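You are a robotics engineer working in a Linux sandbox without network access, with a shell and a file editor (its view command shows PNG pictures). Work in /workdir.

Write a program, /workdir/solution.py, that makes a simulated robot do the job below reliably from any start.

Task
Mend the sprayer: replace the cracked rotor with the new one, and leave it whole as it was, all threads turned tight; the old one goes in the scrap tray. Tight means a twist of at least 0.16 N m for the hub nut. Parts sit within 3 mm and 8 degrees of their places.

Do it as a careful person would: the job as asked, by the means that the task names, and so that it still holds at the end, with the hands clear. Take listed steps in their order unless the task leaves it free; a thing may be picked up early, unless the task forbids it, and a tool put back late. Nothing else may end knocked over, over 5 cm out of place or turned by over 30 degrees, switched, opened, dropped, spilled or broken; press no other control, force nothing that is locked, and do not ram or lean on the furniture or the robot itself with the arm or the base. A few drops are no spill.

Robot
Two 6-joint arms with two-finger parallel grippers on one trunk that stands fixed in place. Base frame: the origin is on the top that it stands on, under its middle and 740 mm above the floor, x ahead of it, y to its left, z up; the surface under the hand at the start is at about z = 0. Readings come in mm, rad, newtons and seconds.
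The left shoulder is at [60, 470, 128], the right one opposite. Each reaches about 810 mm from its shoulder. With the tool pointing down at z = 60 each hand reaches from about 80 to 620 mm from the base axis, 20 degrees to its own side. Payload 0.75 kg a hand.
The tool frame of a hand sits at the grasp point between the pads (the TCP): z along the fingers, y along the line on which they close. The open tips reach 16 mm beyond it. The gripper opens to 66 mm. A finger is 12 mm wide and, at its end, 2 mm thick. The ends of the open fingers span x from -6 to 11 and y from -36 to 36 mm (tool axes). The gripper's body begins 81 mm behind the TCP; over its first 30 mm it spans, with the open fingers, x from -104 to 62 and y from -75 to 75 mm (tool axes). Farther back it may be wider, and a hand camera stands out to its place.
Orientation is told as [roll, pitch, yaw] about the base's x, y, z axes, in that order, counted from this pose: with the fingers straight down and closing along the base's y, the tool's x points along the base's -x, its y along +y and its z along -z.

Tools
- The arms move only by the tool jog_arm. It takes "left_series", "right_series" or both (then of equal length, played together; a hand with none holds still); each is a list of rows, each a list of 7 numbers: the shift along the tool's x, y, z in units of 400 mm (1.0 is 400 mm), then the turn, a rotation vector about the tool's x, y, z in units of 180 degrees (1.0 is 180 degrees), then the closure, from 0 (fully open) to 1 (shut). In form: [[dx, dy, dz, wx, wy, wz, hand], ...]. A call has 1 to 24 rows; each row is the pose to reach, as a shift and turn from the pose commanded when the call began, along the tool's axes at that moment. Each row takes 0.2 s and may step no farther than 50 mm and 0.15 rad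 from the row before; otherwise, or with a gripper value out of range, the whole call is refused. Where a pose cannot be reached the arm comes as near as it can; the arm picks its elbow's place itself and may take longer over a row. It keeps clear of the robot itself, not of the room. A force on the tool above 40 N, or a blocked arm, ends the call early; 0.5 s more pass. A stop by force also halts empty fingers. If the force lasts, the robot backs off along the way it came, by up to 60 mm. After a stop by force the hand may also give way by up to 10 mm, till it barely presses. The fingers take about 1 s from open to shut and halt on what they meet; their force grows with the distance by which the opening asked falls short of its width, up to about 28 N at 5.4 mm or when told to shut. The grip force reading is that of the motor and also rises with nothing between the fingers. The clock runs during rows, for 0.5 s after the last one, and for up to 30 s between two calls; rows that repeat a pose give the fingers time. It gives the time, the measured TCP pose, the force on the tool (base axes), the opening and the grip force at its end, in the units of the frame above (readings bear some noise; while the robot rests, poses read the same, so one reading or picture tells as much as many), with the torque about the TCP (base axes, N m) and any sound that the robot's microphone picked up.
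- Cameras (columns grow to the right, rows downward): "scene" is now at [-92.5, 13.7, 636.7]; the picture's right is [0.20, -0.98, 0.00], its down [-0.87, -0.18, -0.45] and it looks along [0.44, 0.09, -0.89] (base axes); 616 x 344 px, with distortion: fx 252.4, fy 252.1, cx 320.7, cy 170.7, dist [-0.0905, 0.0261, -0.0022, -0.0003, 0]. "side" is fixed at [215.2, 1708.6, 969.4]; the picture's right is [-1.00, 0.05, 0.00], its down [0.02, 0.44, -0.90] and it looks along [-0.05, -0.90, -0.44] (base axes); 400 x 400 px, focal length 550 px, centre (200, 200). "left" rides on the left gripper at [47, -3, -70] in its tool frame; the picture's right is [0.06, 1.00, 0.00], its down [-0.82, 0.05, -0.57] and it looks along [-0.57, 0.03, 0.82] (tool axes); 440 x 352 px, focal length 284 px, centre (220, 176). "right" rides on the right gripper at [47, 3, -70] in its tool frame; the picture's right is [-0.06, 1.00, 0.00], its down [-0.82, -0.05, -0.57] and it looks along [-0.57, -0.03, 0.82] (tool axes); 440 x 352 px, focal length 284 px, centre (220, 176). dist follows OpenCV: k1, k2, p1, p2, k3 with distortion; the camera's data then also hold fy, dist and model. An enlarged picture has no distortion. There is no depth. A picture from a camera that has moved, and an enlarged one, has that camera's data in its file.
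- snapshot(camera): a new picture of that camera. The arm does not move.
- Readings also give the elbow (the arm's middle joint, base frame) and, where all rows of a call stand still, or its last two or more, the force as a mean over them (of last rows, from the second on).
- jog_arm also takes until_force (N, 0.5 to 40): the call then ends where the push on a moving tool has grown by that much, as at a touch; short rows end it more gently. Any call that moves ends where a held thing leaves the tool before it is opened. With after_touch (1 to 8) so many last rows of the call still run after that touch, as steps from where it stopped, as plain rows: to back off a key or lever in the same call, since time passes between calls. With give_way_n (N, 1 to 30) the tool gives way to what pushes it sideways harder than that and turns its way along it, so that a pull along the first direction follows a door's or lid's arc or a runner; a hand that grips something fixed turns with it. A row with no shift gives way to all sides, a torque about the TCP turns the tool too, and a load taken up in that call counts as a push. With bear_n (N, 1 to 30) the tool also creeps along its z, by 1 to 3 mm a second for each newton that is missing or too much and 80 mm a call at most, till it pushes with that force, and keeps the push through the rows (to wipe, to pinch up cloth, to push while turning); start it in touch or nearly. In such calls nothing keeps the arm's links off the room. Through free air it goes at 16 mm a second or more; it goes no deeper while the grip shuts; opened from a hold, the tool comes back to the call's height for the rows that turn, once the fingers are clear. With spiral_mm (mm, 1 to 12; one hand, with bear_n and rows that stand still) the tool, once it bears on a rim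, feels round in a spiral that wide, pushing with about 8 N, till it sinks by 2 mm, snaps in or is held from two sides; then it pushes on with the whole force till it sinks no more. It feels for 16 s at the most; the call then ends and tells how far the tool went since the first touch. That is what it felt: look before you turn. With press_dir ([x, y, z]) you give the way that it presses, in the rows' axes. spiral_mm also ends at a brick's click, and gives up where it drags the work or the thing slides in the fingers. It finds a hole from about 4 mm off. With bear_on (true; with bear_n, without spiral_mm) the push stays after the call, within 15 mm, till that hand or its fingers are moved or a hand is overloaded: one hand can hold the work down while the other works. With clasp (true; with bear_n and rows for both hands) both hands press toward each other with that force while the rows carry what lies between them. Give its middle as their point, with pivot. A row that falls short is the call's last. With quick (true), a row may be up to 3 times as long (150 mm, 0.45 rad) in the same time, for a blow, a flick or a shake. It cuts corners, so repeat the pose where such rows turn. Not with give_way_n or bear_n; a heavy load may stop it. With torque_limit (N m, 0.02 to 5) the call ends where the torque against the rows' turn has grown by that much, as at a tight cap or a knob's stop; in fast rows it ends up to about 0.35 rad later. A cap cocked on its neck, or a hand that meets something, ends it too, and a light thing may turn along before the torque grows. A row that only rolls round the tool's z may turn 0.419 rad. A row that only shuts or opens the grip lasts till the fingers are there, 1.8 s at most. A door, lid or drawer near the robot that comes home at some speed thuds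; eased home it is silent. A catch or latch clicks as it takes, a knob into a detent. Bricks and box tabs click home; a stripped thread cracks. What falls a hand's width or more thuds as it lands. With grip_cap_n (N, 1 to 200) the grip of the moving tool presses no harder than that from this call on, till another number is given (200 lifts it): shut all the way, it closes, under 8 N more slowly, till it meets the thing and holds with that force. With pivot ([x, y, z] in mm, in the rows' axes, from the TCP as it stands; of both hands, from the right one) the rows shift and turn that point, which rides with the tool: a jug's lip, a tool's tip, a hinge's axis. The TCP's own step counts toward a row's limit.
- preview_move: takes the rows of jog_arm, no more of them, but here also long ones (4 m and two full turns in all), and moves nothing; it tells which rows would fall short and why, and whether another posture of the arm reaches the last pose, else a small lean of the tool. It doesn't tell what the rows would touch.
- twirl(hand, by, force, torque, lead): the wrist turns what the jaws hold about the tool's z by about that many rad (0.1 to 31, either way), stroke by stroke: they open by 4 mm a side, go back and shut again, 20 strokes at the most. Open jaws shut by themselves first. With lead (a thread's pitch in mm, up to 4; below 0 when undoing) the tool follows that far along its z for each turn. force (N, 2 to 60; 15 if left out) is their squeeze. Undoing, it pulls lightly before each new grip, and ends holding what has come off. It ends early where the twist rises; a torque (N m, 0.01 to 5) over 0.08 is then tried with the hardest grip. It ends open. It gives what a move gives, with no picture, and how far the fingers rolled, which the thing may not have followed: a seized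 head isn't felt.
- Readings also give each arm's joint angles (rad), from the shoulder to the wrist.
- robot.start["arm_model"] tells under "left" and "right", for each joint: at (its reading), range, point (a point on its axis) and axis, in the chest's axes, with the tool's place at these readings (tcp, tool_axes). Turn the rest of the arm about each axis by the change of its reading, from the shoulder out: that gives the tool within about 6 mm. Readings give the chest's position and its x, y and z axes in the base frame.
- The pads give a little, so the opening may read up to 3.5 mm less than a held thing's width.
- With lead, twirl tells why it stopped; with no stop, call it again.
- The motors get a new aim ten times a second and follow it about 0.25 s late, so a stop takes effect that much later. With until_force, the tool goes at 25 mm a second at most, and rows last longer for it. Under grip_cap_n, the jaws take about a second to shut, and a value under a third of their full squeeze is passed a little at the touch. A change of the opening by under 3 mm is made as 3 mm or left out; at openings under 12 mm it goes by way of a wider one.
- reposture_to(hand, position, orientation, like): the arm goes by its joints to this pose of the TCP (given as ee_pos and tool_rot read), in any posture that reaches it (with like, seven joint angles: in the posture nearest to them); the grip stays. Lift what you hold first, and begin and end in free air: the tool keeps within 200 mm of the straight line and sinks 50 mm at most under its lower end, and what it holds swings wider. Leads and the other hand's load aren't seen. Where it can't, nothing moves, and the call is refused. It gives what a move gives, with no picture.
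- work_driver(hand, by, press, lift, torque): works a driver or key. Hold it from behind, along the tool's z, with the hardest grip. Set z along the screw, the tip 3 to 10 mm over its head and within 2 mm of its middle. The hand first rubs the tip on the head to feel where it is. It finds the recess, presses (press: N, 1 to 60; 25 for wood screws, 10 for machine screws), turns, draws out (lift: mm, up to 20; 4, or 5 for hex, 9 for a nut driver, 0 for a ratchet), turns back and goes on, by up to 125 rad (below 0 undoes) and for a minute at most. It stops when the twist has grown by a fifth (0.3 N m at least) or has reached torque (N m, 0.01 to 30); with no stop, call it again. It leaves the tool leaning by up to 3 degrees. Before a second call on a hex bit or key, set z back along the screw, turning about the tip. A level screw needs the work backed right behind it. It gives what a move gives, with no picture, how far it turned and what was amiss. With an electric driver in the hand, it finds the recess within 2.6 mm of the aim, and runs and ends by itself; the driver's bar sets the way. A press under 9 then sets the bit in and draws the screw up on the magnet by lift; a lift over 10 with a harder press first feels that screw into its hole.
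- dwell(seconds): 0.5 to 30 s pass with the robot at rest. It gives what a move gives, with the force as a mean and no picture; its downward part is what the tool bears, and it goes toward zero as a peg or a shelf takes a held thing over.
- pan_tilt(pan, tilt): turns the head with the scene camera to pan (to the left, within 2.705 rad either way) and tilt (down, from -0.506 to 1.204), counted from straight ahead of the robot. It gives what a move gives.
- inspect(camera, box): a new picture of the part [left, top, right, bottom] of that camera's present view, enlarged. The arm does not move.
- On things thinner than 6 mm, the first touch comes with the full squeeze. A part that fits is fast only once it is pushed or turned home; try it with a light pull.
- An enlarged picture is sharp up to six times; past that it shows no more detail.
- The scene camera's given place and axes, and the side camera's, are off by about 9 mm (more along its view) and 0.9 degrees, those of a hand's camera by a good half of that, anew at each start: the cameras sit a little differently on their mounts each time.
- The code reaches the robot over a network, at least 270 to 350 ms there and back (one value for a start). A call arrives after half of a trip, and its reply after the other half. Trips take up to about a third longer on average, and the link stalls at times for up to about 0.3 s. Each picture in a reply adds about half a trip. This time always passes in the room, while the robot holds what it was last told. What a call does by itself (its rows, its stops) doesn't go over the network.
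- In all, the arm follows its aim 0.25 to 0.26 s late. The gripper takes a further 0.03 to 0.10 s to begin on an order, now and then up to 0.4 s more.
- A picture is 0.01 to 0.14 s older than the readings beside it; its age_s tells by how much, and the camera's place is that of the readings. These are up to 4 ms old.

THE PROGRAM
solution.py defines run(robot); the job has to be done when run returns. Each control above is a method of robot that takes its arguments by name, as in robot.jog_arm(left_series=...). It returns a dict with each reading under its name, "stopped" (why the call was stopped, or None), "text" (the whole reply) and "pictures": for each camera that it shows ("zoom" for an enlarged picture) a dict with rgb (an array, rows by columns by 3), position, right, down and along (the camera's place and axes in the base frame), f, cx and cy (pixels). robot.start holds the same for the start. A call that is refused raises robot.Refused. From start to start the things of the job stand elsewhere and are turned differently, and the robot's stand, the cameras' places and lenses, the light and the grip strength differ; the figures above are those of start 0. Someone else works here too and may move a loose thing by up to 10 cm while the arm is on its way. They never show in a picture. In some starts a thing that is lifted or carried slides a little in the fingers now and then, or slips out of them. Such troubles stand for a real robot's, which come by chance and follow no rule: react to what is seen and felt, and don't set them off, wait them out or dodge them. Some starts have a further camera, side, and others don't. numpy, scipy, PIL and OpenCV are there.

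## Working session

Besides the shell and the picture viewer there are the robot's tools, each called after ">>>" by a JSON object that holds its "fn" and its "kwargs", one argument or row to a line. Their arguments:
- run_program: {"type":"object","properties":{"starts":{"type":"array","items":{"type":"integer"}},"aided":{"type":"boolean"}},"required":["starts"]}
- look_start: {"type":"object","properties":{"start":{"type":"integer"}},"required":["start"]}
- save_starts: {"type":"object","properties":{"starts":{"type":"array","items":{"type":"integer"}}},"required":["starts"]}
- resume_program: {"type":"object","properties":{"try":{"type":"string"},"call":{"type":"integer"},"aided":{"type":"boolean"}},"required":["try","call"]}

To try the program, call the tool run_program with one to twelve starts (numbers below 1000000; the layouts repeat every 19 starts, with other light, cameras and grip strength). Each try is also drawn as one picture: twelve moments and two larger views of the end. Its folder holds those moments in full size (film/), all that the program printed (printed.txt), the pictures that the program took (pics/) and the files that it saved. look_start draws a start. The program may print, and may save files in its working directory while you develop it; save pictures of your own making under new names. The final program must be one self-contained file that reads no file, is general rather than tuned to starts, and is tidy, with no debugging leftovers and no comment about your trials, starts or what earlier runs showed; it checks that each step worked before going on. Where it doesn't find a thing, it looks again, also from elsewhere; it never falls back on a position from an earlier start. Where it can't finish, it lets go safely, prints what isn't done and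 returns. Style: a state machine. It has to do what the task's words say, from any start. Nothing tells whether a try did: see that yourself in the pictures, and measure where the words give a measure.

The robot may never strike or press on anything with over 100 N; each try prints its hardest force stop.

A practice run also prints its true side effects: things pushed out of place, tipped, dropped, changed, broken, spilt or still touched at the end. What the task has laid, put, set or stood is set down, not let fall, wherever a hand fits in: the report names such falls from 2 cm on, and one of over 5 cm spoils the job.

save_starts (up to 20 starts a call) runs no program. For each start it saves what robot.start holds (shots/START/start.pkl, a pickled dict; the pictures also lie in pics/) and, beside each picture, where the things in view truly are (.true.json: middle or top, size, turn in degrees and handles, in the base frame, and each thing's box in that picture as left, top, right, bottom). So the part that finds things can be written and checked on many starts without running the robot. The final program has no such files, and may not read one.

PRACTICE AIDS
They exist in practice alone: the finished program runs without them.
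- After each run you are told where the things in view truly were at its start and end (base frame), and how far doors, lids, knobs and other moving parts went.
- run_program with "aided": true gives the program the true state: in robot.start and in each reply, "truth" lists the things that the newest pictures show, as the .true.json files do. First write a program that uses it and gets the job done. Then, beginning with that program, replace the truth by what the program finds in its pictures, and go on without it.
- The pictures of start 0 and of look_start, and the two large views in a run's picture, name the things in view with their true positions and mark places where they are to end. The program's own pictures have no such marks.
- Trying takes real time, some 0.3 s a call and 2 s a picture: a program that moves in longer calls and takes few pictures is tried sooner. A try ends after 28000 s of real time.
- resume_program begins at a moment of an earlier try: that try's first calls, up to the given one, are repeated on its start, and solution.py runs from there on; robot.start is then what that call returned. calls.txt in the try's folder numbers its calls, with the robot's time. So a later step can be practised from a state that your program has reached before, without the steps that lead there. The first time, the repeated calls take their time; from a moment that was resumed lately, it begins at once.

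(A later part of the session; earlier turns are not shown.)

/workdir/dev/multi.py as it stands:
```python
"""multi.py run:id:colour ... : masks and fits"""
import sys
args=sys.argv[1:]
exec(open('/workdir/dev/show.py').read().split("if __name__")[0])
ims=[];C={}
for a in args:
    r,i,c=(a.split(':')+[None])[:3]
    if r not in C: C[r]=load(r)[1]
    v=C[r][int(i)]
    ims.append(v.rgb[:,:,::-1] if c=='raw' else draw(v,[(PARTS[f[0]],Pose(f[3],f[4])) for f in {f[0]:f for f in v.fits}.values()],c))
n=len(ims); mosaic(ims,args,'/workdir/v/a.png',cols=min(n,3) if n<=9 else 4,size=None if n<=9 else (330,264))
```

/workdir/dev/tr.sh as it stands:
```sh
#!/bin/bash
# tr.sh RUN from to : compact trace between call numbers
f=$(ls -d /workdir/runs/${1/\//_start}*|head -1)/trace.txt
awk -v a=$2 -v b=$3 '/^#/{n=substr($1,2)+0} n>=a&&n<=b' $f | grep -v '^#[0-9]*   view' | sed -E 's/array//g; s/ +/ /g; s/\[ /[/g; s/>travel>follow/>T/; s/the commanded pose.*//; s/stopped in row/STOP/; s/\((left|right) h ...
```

>>> {"fn": "run_program", "kwargs": {
  "starts": [19,20,21,24,25,26,27,28,30,32,33,36],
  "aided": true
}}

```text
start 19: the program ran to its end; ended at 636 s after 367 calls; force stops 0; side effects: none; picture: runs/017_start19/film.png
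truly, at the start (base frame, mm): new rotor middle [204.0, 319.0, 11.0], turned 64.0 degrees; thrust ring middle [198.0, 50.0, 103.0], turned -90.0 degrees; hub nut middle [198.0, 50.0, 123.0], turned -90.0 degrees; cracked rotor middle [198.0, 50.0, 86.0], turned -90.0 degrees; leaflet middle [430.0, 59.0, 133.0], turned -90.0 degrees; scrap tray middle [185.0, -268.0, 18.0], turned -11.0 degrees
truly, at the end (base frame, mm): new rotor middle [199.0, 50.0, 86.0], turned 90.0 degrees; thrust ring middle [198.0, 50.0, 103.0], turned -91.0 degrees; hub nut middle [198.0, 50.0, 123.0], turned -54.0 degrees; cracked rotor middle [176.0, -267.0, 15.0], turned -11.0 degrees; wash scrap tray top [185.0, -268.0, 4.0], turned -11.0 degrees; scrap tray middle [185.0, -268.0, 18.0], turned -11.0 degrees; leaflet middle [430.0, 59.0, 133.0], turned -90.0 degrees
hub nut tightened to a reading of 0.59 N m

start 20: the program ran to its end; ended at 602 s after 358 calls; force stops 0; side effects: none; picture: runs/017_start20/film.png
truly, at the start (base frame, mm): new rotor middle [378.0, 343.0, 11.0], turned 57.0 degrees; thrust ring middle [398.0, 50.0, 103.0], turned -90.0 degrees; hub nut middle [398.0, 50.0, 123.0], turned -90.0 degrees; cracked rotor middle [398.0, 50.0, 86.0], turned -90.0 degrees; wash scrap tray top [330.0, -260.0, 4.0], turned 22.0 degrees; scrap tray middle [330.0, -260.0, 18.0], turned 22.0 degrees; long chime bar middle [108.0, -90.0, 3.0], turned -95.0 degrees; short chime bar middle [48.0, 130.0, 3.0], turned -79.0 degrees; leaflet middle [675.0, 41.0, 133.0], turned -78.0 degrees
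truly, at the end (base frame, mm): new rotor middle [398.0, 49.0, 86.0], turned 90.0 degrees; thrust ring middle [397.0, 50.0, 103.0], turned -90.0 degrees; hub nut middle [398.0, 50.0, 123.0], turned -63.0 degrees; cracked rotor middle [332.0, -261.0, 15.0], turned -157.0 degrees; wash scrap tray top [331.0, -262.0, 4.0], turned 23.0 degrees; leaflet middle [675.0, 41.0, 133.0], turned -78.0 degrees; scrap tray middle [331.0, -262.0, 18.0], turned 23.0 degrees; long chime bar middle [108.0, -90.0, 3.0], turned -95.0 degrees; short chime bar middle [48.0, 130.0, 3.0], turned -79.0 degrees
hub nut tightened to a reading of 0.74 N m
check: the hub nut is not seen in its place
check: the hub nut is not seen in its place
Giving up: the hub nut is not seen in its place. Not done: tighten the hub nut.

start 21: the program ran to its end; ended at 601 s after 360 calls; force stops 0; side effects: none; picture: runs/017_start21/film.png
truly, at the start (base frame, mm): new rotor middle [131.0, 286.0, 11.0], turned -11.0 degrees; thrust ring middle [198.0, 50.0, 103.0], turned -90.0 degrees; hub nut middle [198.0, 50.0, 123.0], turned -90.0 degrees; cracked rotor middle [198.0, 50.0, 86.0], turned -90.0 degrees; wash scrap tray top [189.0, -195.0, 4.0], turned -15.0 degrees; leaflet middle [495.0, -53.0, 133.0], turned -88.0 degrees; scrap tray middle [189.0, -195.0, 18.0], turned -15.0 degrees
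truly, at the end (base frame, mm): new rotor middle [199.0, 50.0, 86.0], turned -90.0 degrees; thrust ring middle [198.0, 51.0, 103.0], turned -90.0 degrees; hub nut middle [198.0, 50.0, 123.0], turned -58.0 degrees; cracked rotor middle [182.0, -195.0, 15.0], turned -16.0 degrees; wash scrap tray top [189.0, -195.0, 4.0], turned -15.0 degrees; scrap tray middle [189.0, -195.0, 18.0], turned -15.0 degrees; leaflet middle [495.0, -53.0, 133.0], turned -88.0 degrees; long chime bar middle [-92.0, -90.0, 3.0], turned -95.0 degrees; short chime bar middle [-152.0, 130.0, 3.0], turned -79.0 degrees
hub nut tightened to a reading of 0.44 N m
check: the new rotor is not seen in its place
check: the new rotor is not seen in its place
Giving up: the new rotor is not seen in its place. Not done: tighten the hub nut.

start 24: the program ran to its end; ended at 600 s after 349 calls; force stops 0; side effects: none; picture: runs/017_start24/film.png
truly, at the start (base frame, mm): new rotor middle [225.0, 367.0, 11.0], turned 66.0 degrees; thrust ring middle [298.0, 50.0, 103.0], turned -90.0 degrees; hub nut middle [298.0, 50.0, 123.0], turned -90.0 degrees; cracked rotor middle [298.0, 50.0, 86.0], turned -90.0 degrees; wash scrap tray top [318.0, -241.0, 4.0], turned 14.0 degrees; leaflet middle [599.0, 161.0, 133.0], turned -94.0 degrees; scrap tray middle [318.0, -241.0, 18.0], turned 14.0 degrees; long chime bar middle [8.0, -90.0, 3.0], turned -95.0 degrees
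truly, at the end (base frame, mm): new rotor middle [298.0, 51.0, 86.0], turned 90.0 degrees; thrust ring middle [299.0, 50.0, 103.0], turned -90.0 degrees; hub nut middle [298.0, 50.0, 123.0], turned 122.0 degrees; cracked rotor middle [310.0, -244.0, 15.0], turned -166.0 degrees; wash scrap tray top [318.0, -241.0, 4.0], turned 14.0 degrees; leaflet middle [599.0, 161.0, 133.0], turned -94.0 degrees; scrap tray middle [318.0, -241.0, 18.0], turned 14.0 degrees; long chime bar middle [8.0, -90.0, 3.0], turned -95.0 degrees; short chime bar middle [-52.0, 130.0, 3.0], turned -79.0 degrees
hub nut tightened to a reading of 0.53 N m
check: the hub nut is not seen in its place
check: the hub nut is not seen in its place
Giving up: the hub nut is not seen in its place. Not done: tighten the hub nut.

start 25: the program ran to its end; ended at 589 s after 334 calls; force stops 0; side effects: none; picture: runs/017_start25/film.png
truly, at the start (base frame, mm): new rotor middle [264.0, 307.0, 11.0], turned -119.0 degrees; thrust ring middle [298.0, 50.0, 103.0], turned -90.0 degrees; hub nut middle [298.0, 50.0, 123.0], turned -90.0 degrees; cracked rotor middle [298.0, 50.0, 86.0], turned -90.0 degrees; wash scrap tray top [329.0, -302.0, 4.0], turned 8.0 degrees; leaflet middle [520.0, 156.0, 133.0], turned -81.0 degrees; scrap tray middle [329.0, -302.0, 18.0], turned 8.0 degrees; long chime bar middle [8.0, -90.0, 3.0], turned -95.0 degrees
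truly, at the end (base frame, mm): new rotor middle [298.0, 51.0, 86.0], turned -90.0 degrees; thrust ring middle [298.0, 51.0, 103.0], turned -90.0 degrees; hub nut middle [298.0, 50.0, 123.0], turned -55.0 degrees; cracked rotor middle [326.0, -305.0, 15.0], turned -172.0 degrees; wash scrap tray top [329.0, -302.0, 4.0], turned 8.0 degrees; leaflet middle [520.0, 156.0, 133.0], turned -81.0 degrees; scrap tray middle [329.0, -302.0, 18.0], turned 8.0 degrees; long chime bar middle [8.0, -90.0, 3.0], turned -95.0 degrees; short chime bar middle [-52.0, 130.0, 3.0], turned -79.0 degrees
hub nut tightened to a reading of 0.46 N m
check: the hub nut is not seen in its place
check: the hub nut is not seen in its place
Giving up: the hub nut is not seen in its place. Not done: tighten the hub nut.

start 26: the program ran to its end; ended at 634 s after 372 calls; force stops 0; side effects: none; picture: runs/017_start26/film.png
truly, at the start (base frame, mm): new rotor middle [180.0, 338.0, 11.0], turned -174.0 degrees; hub nut middle [248.0, 50.0, 123.0], turned -90.0 degrees; cracked rotor middle [248.0, 50.0, 86.0], turned -90.0 degrees; leaflet middle [563.0, 66.0, 133.0], turned -88.0 degrees; scrap tray middle [187.0, -236.0, 18.0], turned -5.0 degrees
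truly, at the end (base frame, mm): new rotor middle [248.0, 51.0, 86.0], turned -94.0 degrees; thrust ring middle [249.0, 49.0, 103.0], turned -90.0 degrees; hub nut middle [248.0, 50.0, 123.0], turned 120.0 degrees; cracked rotor middle [193.0, -238.0, 15.0], turned -4.0 degrees; wash scrap tray top [187.0, -236.0, 4.0], turned -5.0 degrees; leaflet middle [563.0, 66.0, 133.0], turned -88.0 degrees; scrap tray middle [187.0, -236.0, 18.0], turned -5.0 degrees; long chime bar middle [-42.0, -90.0, 3.0], turned -95.0 degrees; short chime bar middle [-102.0, 130.0, 3.0], turned -79.0 degrees
fit_new_rotor: the fingers shut to 0 mm, which is not the new rotor
hub nut tightened to a reading of 0.49 N m
check: the hub nut is not seen in its place
check: the hub nut is not seen in its place
Giving up: the hub nut is not seen in its place. Not done: tighten the hub nut.

start 27: the program ran to its end; ended at 380 s after 205 calls; force stops 0; side effects: wash arm worn was dropped, not set down; picture: runs/017_start27/film.png
truly, at the start (base frame, mm): new rotor middle [253.0, 338.0, 11.0], turned -107.0 degrees; thrust ring middle [398.0, 50.0, 103.0], turned -90.0 degrees; hub nut middle [398.0, 50.0, 123.0], turned -90.0 degrees; cracked rotor middle [398.0, 50.0, 86.0], turned -90.0 degrees; wash scrap tray top [511.0, -235.0, 4.0], turned 1.0 degrees; long chime bar middle [108.0, -90.0, 3.0], turned -95.0 degrees; short chime bar middle [48.0, 130.0, 3.0], turned -79.0 degrees; scrap tray middle [511.0, -235.0, 18.0], turned 1.0 degrees; leaflet middle [658.0, 121.0, 133.0], turned -88.0 degrees
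truly, at the end (base frame, mm): new rotor middle [253.0, 338.0, 11.0], turned -107.0 degrees; thrust ring middle [392.0, 245.0, 6.0], turned -89.0 degrees; hub nut middle [222.0, 56.0, 14.0], turned 105.0 degrees; cracked rotor middle [544.0, -274.0, 45.0], turned -91.0 degrees; wash scrap tray top [511.0, -235.0, 4.0], turned 1.0 degrees; scrap tray middle [511.0, -235.0, 18.0], turned 1.0 degrees; leaflet middle [658.0, 121.0, 133.0], turned -88.0 degrees; short chime bar middle [48.0, 130.0, 3.0], turned -79.0 degrees
scrap_old_rotor: the tray is not seen twice in the same place
scrap_old_rotor: the tray is not seen twice in the same place
Giving up: the tray is not seen twice in the same place. Not done: fit the new rotor, fit the thrust ring, put the cracked rotor in the tray, tighten the hub nut.

start 28: the program ran to its end; ended at 446 s after 277 calls; force stops 0; side effects: none; picture: runs/017_start28/film.png
truly, at the start (base frame, mm): new rotor middle [389.0, 226.0, 11.0], turned 169.0 degrees; thrust ring middle [398.0, 50.0, 103.0], turned -90.0 degrees; hub nut middle [398.0, 50.0, 123.0], turned -90.0 degrees; cracked rotor middle [398.0, 50.0, 86.0], turned -90.0 degrees; wash scrap tray top [469.0, -293.0, 4.0], turned 5.0 degrees; long chime bar middle [108.0, -90.0, 3.0], turned -95.0 degrees; short chime bar middle [48.0, 130.0, 3.0], turned -79.0 degrees; scrap tray middle [469.0, -293.0, 18.0], turned 5.0 degrees
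truly, at the end (base frame, mm): new rotor middle [398.0, 50.0, 86.0], turned 90.0 degrees; thrust ring middle [398.0, 51.0, 103.0], turned -90.0 degrees; hub nut middle [220.0, 59.0, 14.0], turned 110.0 degrees; cracked rotor middle [479.0, -295.0, 15.0], turned 170.0 degrees; wash scrap tray top [469.0, -293.0, 4.0], turned 5.0 degrees; short chime bar middle [48.0, 130.0, 3.0], turned -79.0 degrees; long chime bar middle [108.0, -90.0, 3.0], turned -95.0 degrees; scrap tray middle [469.0, -293.0, 18.0], turned 5.0 degrees
start_nut: the place for the hub nut is out of reach
start_nut: the place for the hub nut is out of reach
Giving up: the place for the hub nut is out of reach. Not done: tighten the hub nut.

start 30: the program ran to its end; ended at 605 s after 340 calls; force stops 0; side effects: none; picture: runs/017_start30/film.png
truly, at the start (base frame, mm): new rotor middle [203.0, 312.0, 11.0], turned 20.0 degrees; thrust ring middle [198.0, 50.0, 103.0], turned -90.0 degrees; hub nut middle [198.0, 50.0, 123.0], turned -90.0 degrees; cracked rotor middle [198.0, 50.0, 86.0], turned -90.0 degrees; leaflet middle [508.0, 55.0, 133.0], turned -92.0 degrees
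truly, at the end (base frame, mm): new rotor middle [198.0, 49.0, 86.0], turned 90.0 degrees; thrust ring middle [199.0, 51.0, 103.0], turned -90.0 degrees; hub nut middle [198.0, 50.0, 123.0], turned -64.0 degrees; cracked rotor middle [50.0, -234.0, 15.0], turned -7.0 degrees; wash scrap tray top [59.0, -233.0, 4.0], turned -7.0 degrees; scrap tray middle [59.0, -233.0, 18.0], turned -7.0 degrees
hub nut tightened to a reading of 0.45 N m
check: the hub nut is not seen in its place

start 32: the program ran to its end; ended at 640 s after 365 calls; force stops 0; side effects: none; picture: runs/017_start32/film.png
truly, at the start (base frame, mm): new rotor middle [241.0, 342.0, 11.0], turned -156.0 degrees; thrust ring middle [298.0, 50.0, 103.0], turned -90.0 degrees; hub nut middle [298.0, 50.0, 123.0], turned -90.0 degrees; cracked rotor middle [298.0, 50.0, 86.0], turned -90.0 degrees; leaflet middle [566.0, 74.0, 133.0], turned -102.0 degrees; scrap tray middle [199.0, -280.0, 18.0], turned -9.0 degrees; long chime bar middle [8.0, -90.0, 3.0], turned -95.0 degrees
truly, at the end (base frame, mm): new rotor middle [299.0, 50.0, 86.0], turned -90.0 degrees; thrust ring middle [298.0, 51.0, 103.0], turned -45.0 degrees; hub nut middle [298.0, 50.0, 123.0], turned 123.0 degrees; cracked rotor middle [190.0, -279.0, 15.0], turned -9.0 degrees; wash scrap tray top [199.0, -280.0, 4.0], turned -9.0 degrees; leaflet middle [566.0, 74.0, 133.0], turned -102.0 degrees; scrap tray middle [199.0, -280.0, 18.0], turned -9.0 degrees; long chime bar middle [8.0, -90.0, 3.0], turned -95.0 degrees; short chime bar middle [-52.0, 130.0, 3.0], turned -79.0 degrees
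hub nut tightened to a reading of 0.62 N m
check: the hub nut is not seen in its place
check: the hub nut is not seen in its place
Giving up: the hub nut is not seen in its place. Not done: tighten the hub nut.

start 33: the program ran to its end; ended at 651 s after 382 calls; force stops 0; side effects: none; picture: runs/017_start33/film.png
truly, at the start (base frame, mm): new rotor middle [249.0, 336.0, 11.0], turned 103.0 degrees; thrust ring middle [298.0, 50.0, 103.0], turned -90.0 degrees; hub nut middle [298.0, 50.0, 123.0], turned -90.0 degrees; cracked rotor middle [298.0, 50.0, 86.0], turned -90.0 degrees; wash scrap tray top [313.0, -238.0, 4.0], turned -6.0 degrees; scrap tray middle [313.0, -238.0, 18.0], turned -6.0 degrees; long chime bar middle [8.0, -90.0, 3.0], turned -95.0 degrees; leaflet middle [622.0, 38.0, 133.0], turned -89.0 degrees
truly, at the end (base frame, mm): new rotor middle [297.0, 51.0, 86.0], turned 90.0 degrees; thrust ring middle [297.0, 50.0, 103.0], turned -89.0 degrees; hub nut middle [298.0, 50.0, 123.0], turned -63.0 degrees; cracked rotor middle [317.0, -240.0, 15.0], turned -5.0 degrees; wash scrap tray top [313.0, -238.0, 4.0], turned -6.0 degrees; leaflet middle [622.0, 38.0, 133.0], turned -89.0 degrees; scrap tray middle [313.0, -238.0, 18.0], turned -6.0 degrees; long chime bar middle [8.0, -90.0, 3.0], turned -95.0 degrees; short chime bar middle [-52.0, 130.0, 3.0], turned -79.0 degrees
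hub nut tightened to a reading of 0.57 N m
check: the hub nut is not seen in its place
check: the hub nut is not seen in its place
Giving up: the hub nut is not seen in its place. Not done: tighten the hub nut.

start 36: the program ran to its end; ended at 727 s after 407 calls; force stops 0; side effects: none; picture: runs/017_start36/film.png
truly, at the start (base frame, mm): new rotor middle [403.0, 285.0, 11.0], turned 160.0 degrees; thrust ring middle [398.0, 50.0, 103.0], turned -90.0 degrees; hub nut middle [398.0, 50.0, 123.0], turned -90.0 degrees; cracked rotor middle [398.0, 50.0, 86.0], turned -90.0 degrees; wash scrap tray top [360.0, -307.0, 4.0], turned 10.0 degrees; long chime bar middle [108.0, -90.0, 3.0], turned -95.0 degrees; short chime bar middle [48.0, 130.0, 3.0], turned -79.0 degrees; scrap tray middle [360.0, -307.0, 18.0], turned 10.0 degrees
truly, at the end (base frame, mm): new rotor middle [398.0, 49.0, 86.0], turned 90.0 degrees; thrust ring middle [399.0, 50.0, 103.0], turned -83.0 degrees; hub nut middle [398.0, 50.0, 123.0], turned -53.0 degrees; cracked rotor middle [362.0, -309.0, 15.0], turned -170.0 degrees; wash scrap tray top [360.0, -307.0, 4.0], turned 10.0 degrees; scrap tray middle [360.0, -307.0, 18.0], turned 10.0 degrees; short chime bar middle [48.0, 130.0, 3.0], turned -79.0 degrees; long chime bar middle [108.0, -90.0, 3.0], turned -95.0 degrees
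scrap_old_rotor: the tray is not seen twice in the same place
hub nut tightened to a reading of 0.55 N m
check: the hub nut is not seen in its place
```

```bash
cd /workdir && for r in 20 21 24 25 26 30 32 33 36 19; do echo == $r; awk '/ check>/{f=1} f' runs/017_start$r/trace.txt | grep -E "fit v|disc v" | sed -E 's/array//g; s/ +/ /g; s/\[ /[/g; s/TRUE.*//' | cut -c1-150 | head -4; grep "^disc" runs/017_start$r/trace.txt; done
```

```text
== 20
 disc v76 (([1.6, -0.4, -0.1]), ([0.4, -0.2, -0.1]))
 fit v76 hub nut [393.8 48. 108.5] h-3 t(0.0 -0.2) edged 0.72 fill 0.98 spill 0.45 play 0.2 
 fit v76 hub nut [393.8 48. 108.4] h-3 t(0.1 -0.3) edged 0.73 fill 0.98 spill 0.45 play 0.2 
 disc v77 (([-0.1, 0. , 0. ]), ([-0., -0., 0.]))
disc [393.6  48.   60.5] h-90 t(0.0 0.0) cpu 25.789377119
== 21
 disc v78 (([-3.4, 0.2, 0.2]), ([-0.1, -0.4, -0.2]))
 fit v78 hub nut [201.8 50.1 108.1] h3 t(-0.0 -0.2) edged 0.68 fill 0.97 spill 0.40 play 0.3 
 fit v78 new rotor [202.4 51.5 77.4] h-91 t(0.1 0.3) edged 0.99 fill 0.97 spill 0.27 play 0.5 
 disc v79 (([0. , 0.2, 0.2]), ([-0., 0., 0.]))
disc [201.7  50.3  60.5] h-90 t(0.0 0.0) cpu 28.869615885
== 24
 disc v75 (([-1.6, -0.9, 0.2]), ([-0. , -0.5, 0. ]))
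 fit v75 hub nut [288.4 47.5 111.8] h2 t(0.1 -0.1) edged 0.54 fill 0.94 spill 0.41 play 0.3 
 fit v75 hub nut [288.4 47.6 111.9] h2 t(0.1 -0.1) edged 0.53 fill 0.94 spill 0.41 play 0.3 
 disc v76 (([-0. , -0.2, -0.1]), ([0.1, -0. , -0. ]))
disc [288.3  45.8  60.5] h-90 t(0.0 0.0) cpu 27.492222522
== 25
 disc v75 (([-0.7, -0.4, 0.1]), ([-0.1, 0.1, -0. ]))
 fit v75 hub nut [306.3 49.6 108.4] h5 t(-0.1 -0.1) edged 0.61 fill 0.98 spill 0.41 play 0.3 
 fit v75 hub nut [306.2 49.5 108.2] h5 t(-0.0 -0.1) edged 0.62 fill 0.98 spill 0.41 play 0.3 
 disc v76 (([0.1, -0.1, 0. ]), ([0., -0., 0.]))
disc [306.3  49.7  60.5] h-90 t(0.0 0.0) cpu 26.323811378
== 26
 disc v79 (([-4.1, -0.8, 0.3]), ([0.2, -0.5, -0.1]))
 fit v79 hub nut [251.1 53.1 113.7] h-0 t(0.5 -0.0) edged 0.66 fill 0.91 spill 0.45 play 0.2 
 fit v79 hub nut [251.3 52.1 112.2] h-0 t(0.2 0.0) edged 0.46 fill 0.94 spill 0.44 play 0.3 
 disc v80 (([0.1, 0.1, 0.1]), ([-0., 0., 0.]))
disc [251.1  50.1  60.5] h-90 t(0.0 0.0) cpu 30.598107961
== 30
 disc v77 (([0.1, 0.1, 0.1]), ([0.1, -0.3, -0.1]))
 fit v77 hub nut [197.6 47.4 108.4] h-4 t(-0.0 -0.1) edged 0.66 fill 0.97 spill 0.40 play 0.3 
 fit v77 hub nut [197.6 47.5 108.4] h-4 t(0.1 -0.1) edged 0.65 fill 0.97 spill 0.40 play 0.3 
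 disc v78 (([-0. , -0. , 0.1]), ([0. , 0.1, -0. ]))
disc [197.6  47.6  60.5] h-90 t(0.0 0.0) cpu 26.633914225
== 32
 disc v77 (([-2. , 0.3, 0.3]), ([0.2, -0.6, -0. ]))
 fit v77 hub nut [299.6 43.2 107.9] h4 t(-0.0 0.0) edged 0.53 fill 0.98 spill 0.40 play 0.4 
 fit v77 hub nut [299.6 43. 107.7] h4 t(-0.0 0.1) edged 0.52 fill 0.98 spill 0.40 play 0.4 
 disc v78 (([0.2, -0.2, -0.4]), ([0., -0., 0.]))
disc [299.7  43.5  60.5] h-90 t(0.0 0.0) cpu 29.421482475
== 33
 disc v78 (([-0.2, -1.2, 0.1]), ([0. , -0.3, -0. ]))
 fit v78 hub nut [300.1 56.2 113.4] h-3 t(0.2 0.1) edged 0.52 fill 0.92 spill 0.37 play 0.3 
 fit v78 hub nut [300.1 53.7 109.1] h-2 t(0.2 -0.1) edged 0.55 fill 0.98 spill 0.39 play 0.3 
 disc v79 (([-0.2, -0. , -0.1]), ([0., -0., -0.]))
disc [300.1  53.6  60.5] h-90 t(0.0 0.0) cpu 28.224330941
== 36
 disc v89 (([-0.5, 0.5, -0.1]), ([-0.1, -0.2, 0. ]))
 fit v89 hub nut [393.7 54.9 111.9] h8 t(0.2 0.1) edged 0.53 fill 0.94 spill 0.42 play 0.3 
 fit v89 hub nut [393.6 54.7 111.5] h7 t(0.3 0.2) edged 0.54 fill 0.94 spill 0.41 play 0.3 
 disc v90 (([1.8, -2.5, 6.8]), ([-1. , -0.9, -0. ]))
disc [393.7  52.8  60.5] h-90 t(0.0 0.0) cpu 42.54563756
== 19
 disc v77 (([-0.2, 0.9, 0.5]), ([-0. , -0.4, -0. ]))
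 fit v77 hub nut [203.6 49.8 109.1] h7 t(0.1 -0.0) edged 0.59 fill 0.97 spill 0.39 play 0.3 
 fit v77 new rotor [204. 50.4 76.1] h-90 t(0.1 0.1) edged 1.00 fill 0.94 spill 0.20 play 0.5 
disc [203.6  49.7  60.5] h-90 t(0.0 0.0) cpu 29.470249232
```

```bash
cd /workdir && for r in 27 36 20; do echo == $r; grep -E "fit v.*scrap tray" runs/017_start$r/trace.txt | sed -E 's/array//g; s/ +/ /g; s/\[ /[/g; s/TRUE.*//' | cut -c1-150 | head -14; done; echo; grep -n "fit_new_rotor" runs/017_start26/trace.txt | head -1; grep -E "fit v.*new rotor" runs/017_start26/trace.txt | sed -E 's/array//g; s/ +/ /g; s/\[ /[/g' | cut -c1-170 | head -16
```

```text
== 27
 fit v0 scrap tray [522. -241.4 -7.6] h0 t(-0.1 -0.3) edged 0.97 fill 1.00 spill 0.07 play 0.7 
 fit v34 scrap tray [506.2 -239.4 -6. ] h0 t(-0.1 0.1) edged 0.92 fill 1.00 spill 0.06 play 0.6 
 fit v39 scrap tray [506.1 -242.1 0.1] h0 t(-0.0 -0.3) edged 0.90 fill 0.99 spill 0.28 play 32.8 
 fit v40 scrap tray [504. -242.6 -5.8] h-0 t(-0.0 0.0) edged 0.99 fill 0.90 spill 0.00 play 2.8 
 fit v41 scrap tray [503.9 -240.1 -1.6] h1 t(0.0 -0.1) edged 0.54 fill 1.00 spill 0.16 play 99.2 
 fit v42 scrap tray [504.2 -241.5 -5.8] h0 t(0.0 0.0) edged 0.86 fill 0.99 spill 0.00 play 100.0 
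 fit v43 scrap tray [508.2 -241.1 -0. ] h0 t(0.0 -0.0) edged 0.87 fill 0.94 spill 0.02 play 0.5 
 fit v44 scrap tray [508.3 -241.9 -0.1] h0 t(0.0 -0.1) edged 0.69 fill 0.98 spill 0.22 play 84.2 
 fit v45 scrap tray [508.1 -243.2 -0.1] h-0 t(-0.0 0.0) edged 0.98 fill 0.90 spill 0.00 play 2.9 
 fit v46 scrap tray [508.2 -240.4 -1.8] h0 t(-0.0 -0.2) edged 0.53 fill 1.00 spill 0.14 play 96.8 
 fit v47 scrap tray [508.1 -243.3 -0. ] h-0 t(-0.0 0.0) edged 0.97 fill 1.00 spill 0.00 play 2.6 
 fit v48 scrap tray [508.2 -240.5 -1.2] h0 t(0.0 -0.4) edged 0.67 fill 1.00 spill 0.14 play 46.5 
 fit v49 scrap tray [508.3 -242.9 -0. ] h-0 t(0.0 0.0) edged 0.96 fill 0.99 spill 0.00 play 2.6 
 fit v50 scrap tray [508.3 -240.6 -1.6] h1 t(-0.0 -0.1) edged 0.53 fill 1.00 spill 0.14 play 100.0 
== 36
 fit v0 scrap tray [357.7 -308.3 -2.6] h10 t(0.0 0.1) edged 0.98 fill 1.00 spill 0.12 play 0.9 
 fit v34 scrap tray [355.1 -306.3 -4.6] h10 t(-0.2 0.1) edged 0.91 fill 1.00 spill 0.02 play 0.5 
 fit v39 scrap tray [356.6 -305.2 -1.2] h9 t(-0.0 -0.1) edged 0.37 fill 0.65 spill 0.05 play 2.8 
 fit v39 scrap tray [485.1 -284.2 -1.2] h9 t(-0.0 -0.0) edged 0.27 fill 0.58 spill 0.04 play 3.5 
 fit v40 scrap tray [356.7 -304. -0.7] h9 t(0.3 -0.1) edged 0.69 fill 0.79 spill 0.02 play 0.5 
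 fit v41 scrap tray [359. -304.8 -1.5] h10 t(-0.0 -0.1) edged 0.52 fill 0.59 spill 0.12 play 2.6 
 fit v42 scrap tray [358.1 -303.1 2.2] h9 t(0.5 -0.2) edged 0.75 fill 0.75 spill 0.01 play 0.5 
 fit v43 scrap tray [358.3 -304.9 -1.3] h9 t(0.0 0.0) edged 0.39 fill 0.60 spill 0.08 play 98.4 
 fit v44 scrap tray [358.6 -302.9 3. ] h9 t(0.4 -0.1) edged 0.72 fill 0.76 spill 0.01 play 0.5 
 fit v45 scrap tray [358.8 -304.7 -1.4] h9 t(-0.0 0.1) edged 0.34 fill 0.63 spill 0.04 play 97.9 
 fit v46 scrap tray [358.5 -303. 2.8] h9 t(0.5 -0.1) edged 0.72 fill 0.77 spill 0.02 play 0.5 
 fit v47 scrap tray [358.6 -304.6 -1.3] h9 t(0.0 0.1) edged 0.33 fill 0.62 spill 0.05 play 93.8 
 fit v48 scrap tray [358.7 -302.8 2.8] h9 t(0.5 -0.1) edged 0.72 fill 0.76 spill 0.01 play 0.5 
 fit v49 scrap tray [359.1 -304.9 -1.4] h9 t(-0.0 -0.1) edged 0.39 fill 0.62 spill 0.08 play 97.4 
== 20
 fit v0 scrap tray [322.2 -262. -3.7] h21 t(0.1 -0.2) edged 0.93 fill 1.00 spill 0.01 play 0.7 
 fit v34 scrap tray [325.5 -258.7 -1.6] h21 t(0.0 0.3) edged 0.95 fill 1.00 spill 0.02 play 0.5 
 fit v39 scrap tray [336.9 -251.9 3.9] h21 t(0.1 -0.1) edged 0.85 fill 0.99 spill 0.14 play 1.0 
 fit v40 scrap tray [337.1 -251.9 3.7] h21 t(0.1 -0.0) edged 0.86 fill 0.99 spill 0.14 play 0.8 

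235:#179 322s l fit_new_rotor>fit_on_spindle>take>release>grip n2  | [218.8 341.  329. ] h-90 t(0.0 16.3) f[-0.9  0.2 -0.3] mz0.00 o65.8 q7 -0.79  
 fit v4 new rotor [500.6 -56.9 0.3] h101 t(-0.0 0.1) edged 0.39 fill 0.80 spill 0.49 play 4.0 TRUE [180.0, 338.0, 11.0] y-174.0 t0
 fit v4 new rotor [520.9 -121.8 -0.4] h108 t(0.0 -0.0) edged 0.40 fill 0.76 spill 0.77 play 3.6 TRUE [180.0, 338.0, 11.0] y-174.0 t0
 fit v4 new rotor [202.4 39.2 -0.6] h82 t(-0.0 -0.0) edged 0.34 fill 0.68 spill 0.31 play 2.2 TRUE [180.0, 338.0, 11.0] y-174.0 t0
 fit v5 new rotor [183.6 338.1 -0.8] h6 t(0.2 0.2) edged 0.95 fill 0.98 spill 0.00 play 0.8 TRUE [180.0, 338.0, 11.0] y-174.0 t0
 fit v42 new rotor [180.4 338.2 0.8] h6 t(-0.0 0.1) edged 0.98 fill 0.94 spill 0.01 play 0.2 TRUE [180.0, 338.0, 11.0] y-174.0 t0
 fit v43 new rotor [180.5 337.2 0.7] h6 t(0.2 -0.0) edged 0.93 fill 0.92 spill 0.00 play 0.1 TRUE [180.0, 338.0, 11.0] y-174.0 t0
 fit v44 new rotor [180.4 337.2 0.8] h6 t(0.3 -0.1) edged 0.93 fill 0.90 spill 0.01 play 0.1 TRUE [180.0, 338.0, 11.0] y-174.0 t0
 fit v45 new rotor [153.6 340. 30.3] h-5 t(0.1 -0.2) edged 0.07 fill 0.25 spill 0.34 play 1.0 TRUE [184.0, 309.0, 11.0] y-174.0 t0
 fit v45 new rotor [184.1 308.3 0.4] h5 t(0.2 0.3) edged 0.75 fill 0.94 spill 0.00 play 0.2 TRUE [184.0, 309.0, 11.0] y-174.0 t0
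 fit v46 new rotor [184.6 308.4 0.7] h5 t(0.2 0.2) edged 0.97 fill 0.94 spill 0.01 play 0.2 TRUE [184.0, 309.0, 11.0] y-174.0 t0
 fit v47 new rotor [184.4 307.7 0.6] h5 t(0.3 -0.1) edged 0.93 fill 0.91 spill 0.00 play 0.1 TRUE [184.0, 309.0, 11.0] y-174.0 t0
 fit v48 new rotor [184.3 307.9 0.7] h5 t(0.2 -0.1) edged 0.94 fill 0.89 spill 0.01 play 0.1 TRUE [184.0, 309.0, 11.0] y-174.0 t0
 fit v49 new rotor [184.5 307.4 53.6] h5 t(-0.0 -0.2) edged 0.89 fill 0.93 spill 0.00 play 0.1 hold [3.5 1.9 22. ] TRUE [184.0, 308.0, 64.0] y-174.0 t0
 fit v50 new rotor [253.7 52.1 140.3] h90 t(0.1 0.5) edged 0.81 fill 0.91 spill 0.15 play 0.1 hold [3.2 0.7 21.7] TRUE [251.0, 52.0, 151.0] y-90.0 t0
 fit v51 new rotor [251.4 49.8 129.7] h90 t(0.2 -0.0) edged 0.83 fill 0.91 spill 0.13 play 0.1 hold [4.3 0.7 21.9] TRUE [248.0, 50.0, 140.0] y-90.0 t0
 fit v52 new rotor [250.9 50. 114.7] h90 t(-0.1 -0.1) edged 0.83 fill 0.89 spill 0.11 play 0.1 hold [4.1 0.5 21.7] TRUE [248.0, 50.0, 125.0] y-90.0 t1
```

```bash
cd /workdir && dev/tr.sh 017/26 179 205 | grep -v "disc v"; python3 dev/multi.py 017/26:44:raw 017/26:45:raw 017/36:39:blue 017/36:39:raw 017/36:40:blue 017/27:39:blue 017/26:79:dark 017/26:79:raw 017/24:75:dark
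```

```text
#179 322s l fit_new_rotor>release>grip n2 | [218.8 341. 329. ] h-90 t(0.0 16.3) f[-0.9 0.2 -0.3] mz0.00 o65.8 q7 -0.79
#180 324s l fit_new_rotor>approach>T n3 | [199.3 296.6 328.8] h-90 t(0.3 16.4) f[-1.9 2.1 -3.6] mz0.01 o65.8 q7 -0.61
#181 328s l fit_new_rotor>approach>T n15 | [201.6 294.9 88.9] h-174 t(0.4 0.4) f[0.5 -0.5 1.4] mz0.00 o65.8 q7 -2.15
#182 329s l fit_new_rotor>approach>T n2 | [183.1 336.3 86.2] h-174 t(0.2 0.2) f[2. -2. 0.1] mz0.03 o65.8 q7 -2.22
 fit v42 new rotor [180.4 338.2 0.8] h6 t(-0.0 0.1) edged 0.98 fill 0.94 spill 0.01 play 0.2 TRUE [180.0, 338.0, 11.0] y-174.0 t0
#184 332s l fit_new_rotor>approach>toward n7 until | [176.4 338.9 51.1] h-175 t(0.4 0.3) f[0.4 -0.4 2.7] mz-0.03 o65.8 q7 -2.20
#185 333s l fit_new_rotor>settle>toward n1 | [175.4 338.3 46.8] h-174 t(-0.1 -0.5) f[-0.4 0.3 0.4] mz-0.01 o65.8 q7 -2.20
#186 334s l fit_new_rotor>settle>toward n1 | [176.2 337.7 45.8] h-174 t(-0.1 -0.5) f[0.8 -1.3 0.3] mz0.03 o65.8 q7 -2.20
 fit v43 new rotor [180.5 337.2 0.7] h6 t(0.2 -0.0) edged 0.93 fill 0.92 spill 0.00 play 0.1 TRUE [180.0, 338.0, 11.0] y-174.0 t0
#188 337s l fit_new_rotor>approach>toward n4 until | [178. 336.3 41. ] h-174 t(0.0 0.0) f[-0.4 0.3 2.2] mz0.05 o65.8 q7 -2.20 ["left hand out of reach, approached as far 
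#189 338s l fit_new_rotor>settle>toward n2 | [177.9 336.4 40.9] h-174 t(0.0 0.0) f[0.5 -0.2 1.9] mz0.01 o65.8 q7 -2.20 ["left hand out of reach, approached as far as the 
#190 339s l fit_new_rotor>settle>toward n2 | [177.9 336.5 40.8] h-174 t(0.0 0.0) f[0.3 0.4 2.3] mz0.02 o65.8 q7 -2.20 ["left hand out of reach, approached as far as the a
#191 340s l fit_new_rotor>settle>toward n2 | [177.8 336.6 40.6] h-174 t(-0.1 0.1) f[0.7 1.2 1.6] mz0.02 o65.8 q7 -2.20 ["left hand out of reach, approached as far as the 
#192 341s l fit_new_rotor>settle>toward n2 | [177.8 336.4 40.2] h-174 t(0.0 0.0) f[0.6 -0.2 2. ] mz0.00 o65.8 q7 -2.20 ["left hand out of reach, approached as far as the 
#193 342s l fit_new_rotor>settle>toward n2 | [177.7 336.5 40.1] h-174 t(-0.1 0.0) f[0.7 0.2 2. ] mz0.03 o65.8 q7 -2.20 ["left hand out of reach, approached as far as the 
#194 343s l fit_new_rotor>settle>toward n2 | [177.6 336.6 40. ] h-174 t(-0.1 0.0) f[0.8 0. 1.7] mz0.01 o65.8 q7 -2.20 ["left hand out of reach, approached as far as the a
 fit v44 new rotor [180.4 337.2 0.8] h6 t(0.3 -0.1) edged 0.93 fill 0.90 spill 0.01 play 0.1 TRUE [180.0, 338.0, 11.0] y-174.0 t0
#196 345s l fit_new_rotor>settle>toward n2 | [177.5 336.8 39.8] h-174 t(-0.1 0.0) f[-0.2 0.5 1.7] mz0.02 o65.8 q7 -2.20 ["left hand out of reach, approached as far as the
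#197 346s l fit_new_rotor>settle>toward n2 | [177.5 336.9 39.7] h-174 t(-0.1 -0.0) f[0. 0.3 1.6] mz0.03 o65.8 q7 -2.20 ["left hand out of reach, approached as far as the 
#198 347s l fit_new_rotor>settle>toward n2 | [177.7 336.6 39.7] h-174 t(-0.1 -0.0) f[-0.5 -0.2 1.6] mz0.03 o65.8 q7 -2.20 ["left hand out of reach, approached as far as t
#199 348s l fit_new_rotor>settle>toward n2 | [177.7 336.7 39.7] h-174 t(-0.1 -0.0) f[-0.2 0.2 2.1] mz0.02 o65.8 q7 -2.20 ["left hand out of reach, approached as far as th
#200 349s l fit_new_rotor>settle>toward n2 | [177.6 336.7 39.6] h-174 t(-0.1 -0.0) f[0.2 0.4 1.6] mz0.04 o65.8 q7 -2.20 ["left hand out of reach, approached as far as the
#201 350s l fit_new_rotor>settle>toward n2 | [177.6 336.8 39.5] h-174 t(-0.1 -0.0) f[0.4 0. -0.1] mz0.02 o65.8 q7 -2.20 ["left hand out of reach, approached as far as the
#202 352s l fit_new_rotor>close_on>grip n2 | [177.8 337.1 39.6] h-175 t(0.0 -0.1) f[1.3 -0.6 2.7] mz-0.01 o0.0 q7 -2.20
#203 355s l fit_new_rotor>release>grip n2 | [177.8 337.1 39.6] h-174 t(0.1 -0.1) f[-0.7 -0.8 0.5] mz0.04 o66.0 q7 -2.20
#204 356s l fit_new_rotor>release>grip n2 | [177.8 337.1 39.6] h-174 t(0.1 -0.1) f[0.6 0. 0. ] mz0.05 o66.0 q7 -2.20
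#205 358s l fit_new_rotor>approach>T n2 | [174.7 338.6 81.8] h-174 t(-0.6 -0.3) f[-0.2 0.1 -2.9] mz0.01 o66.0 q7 -2.18
```

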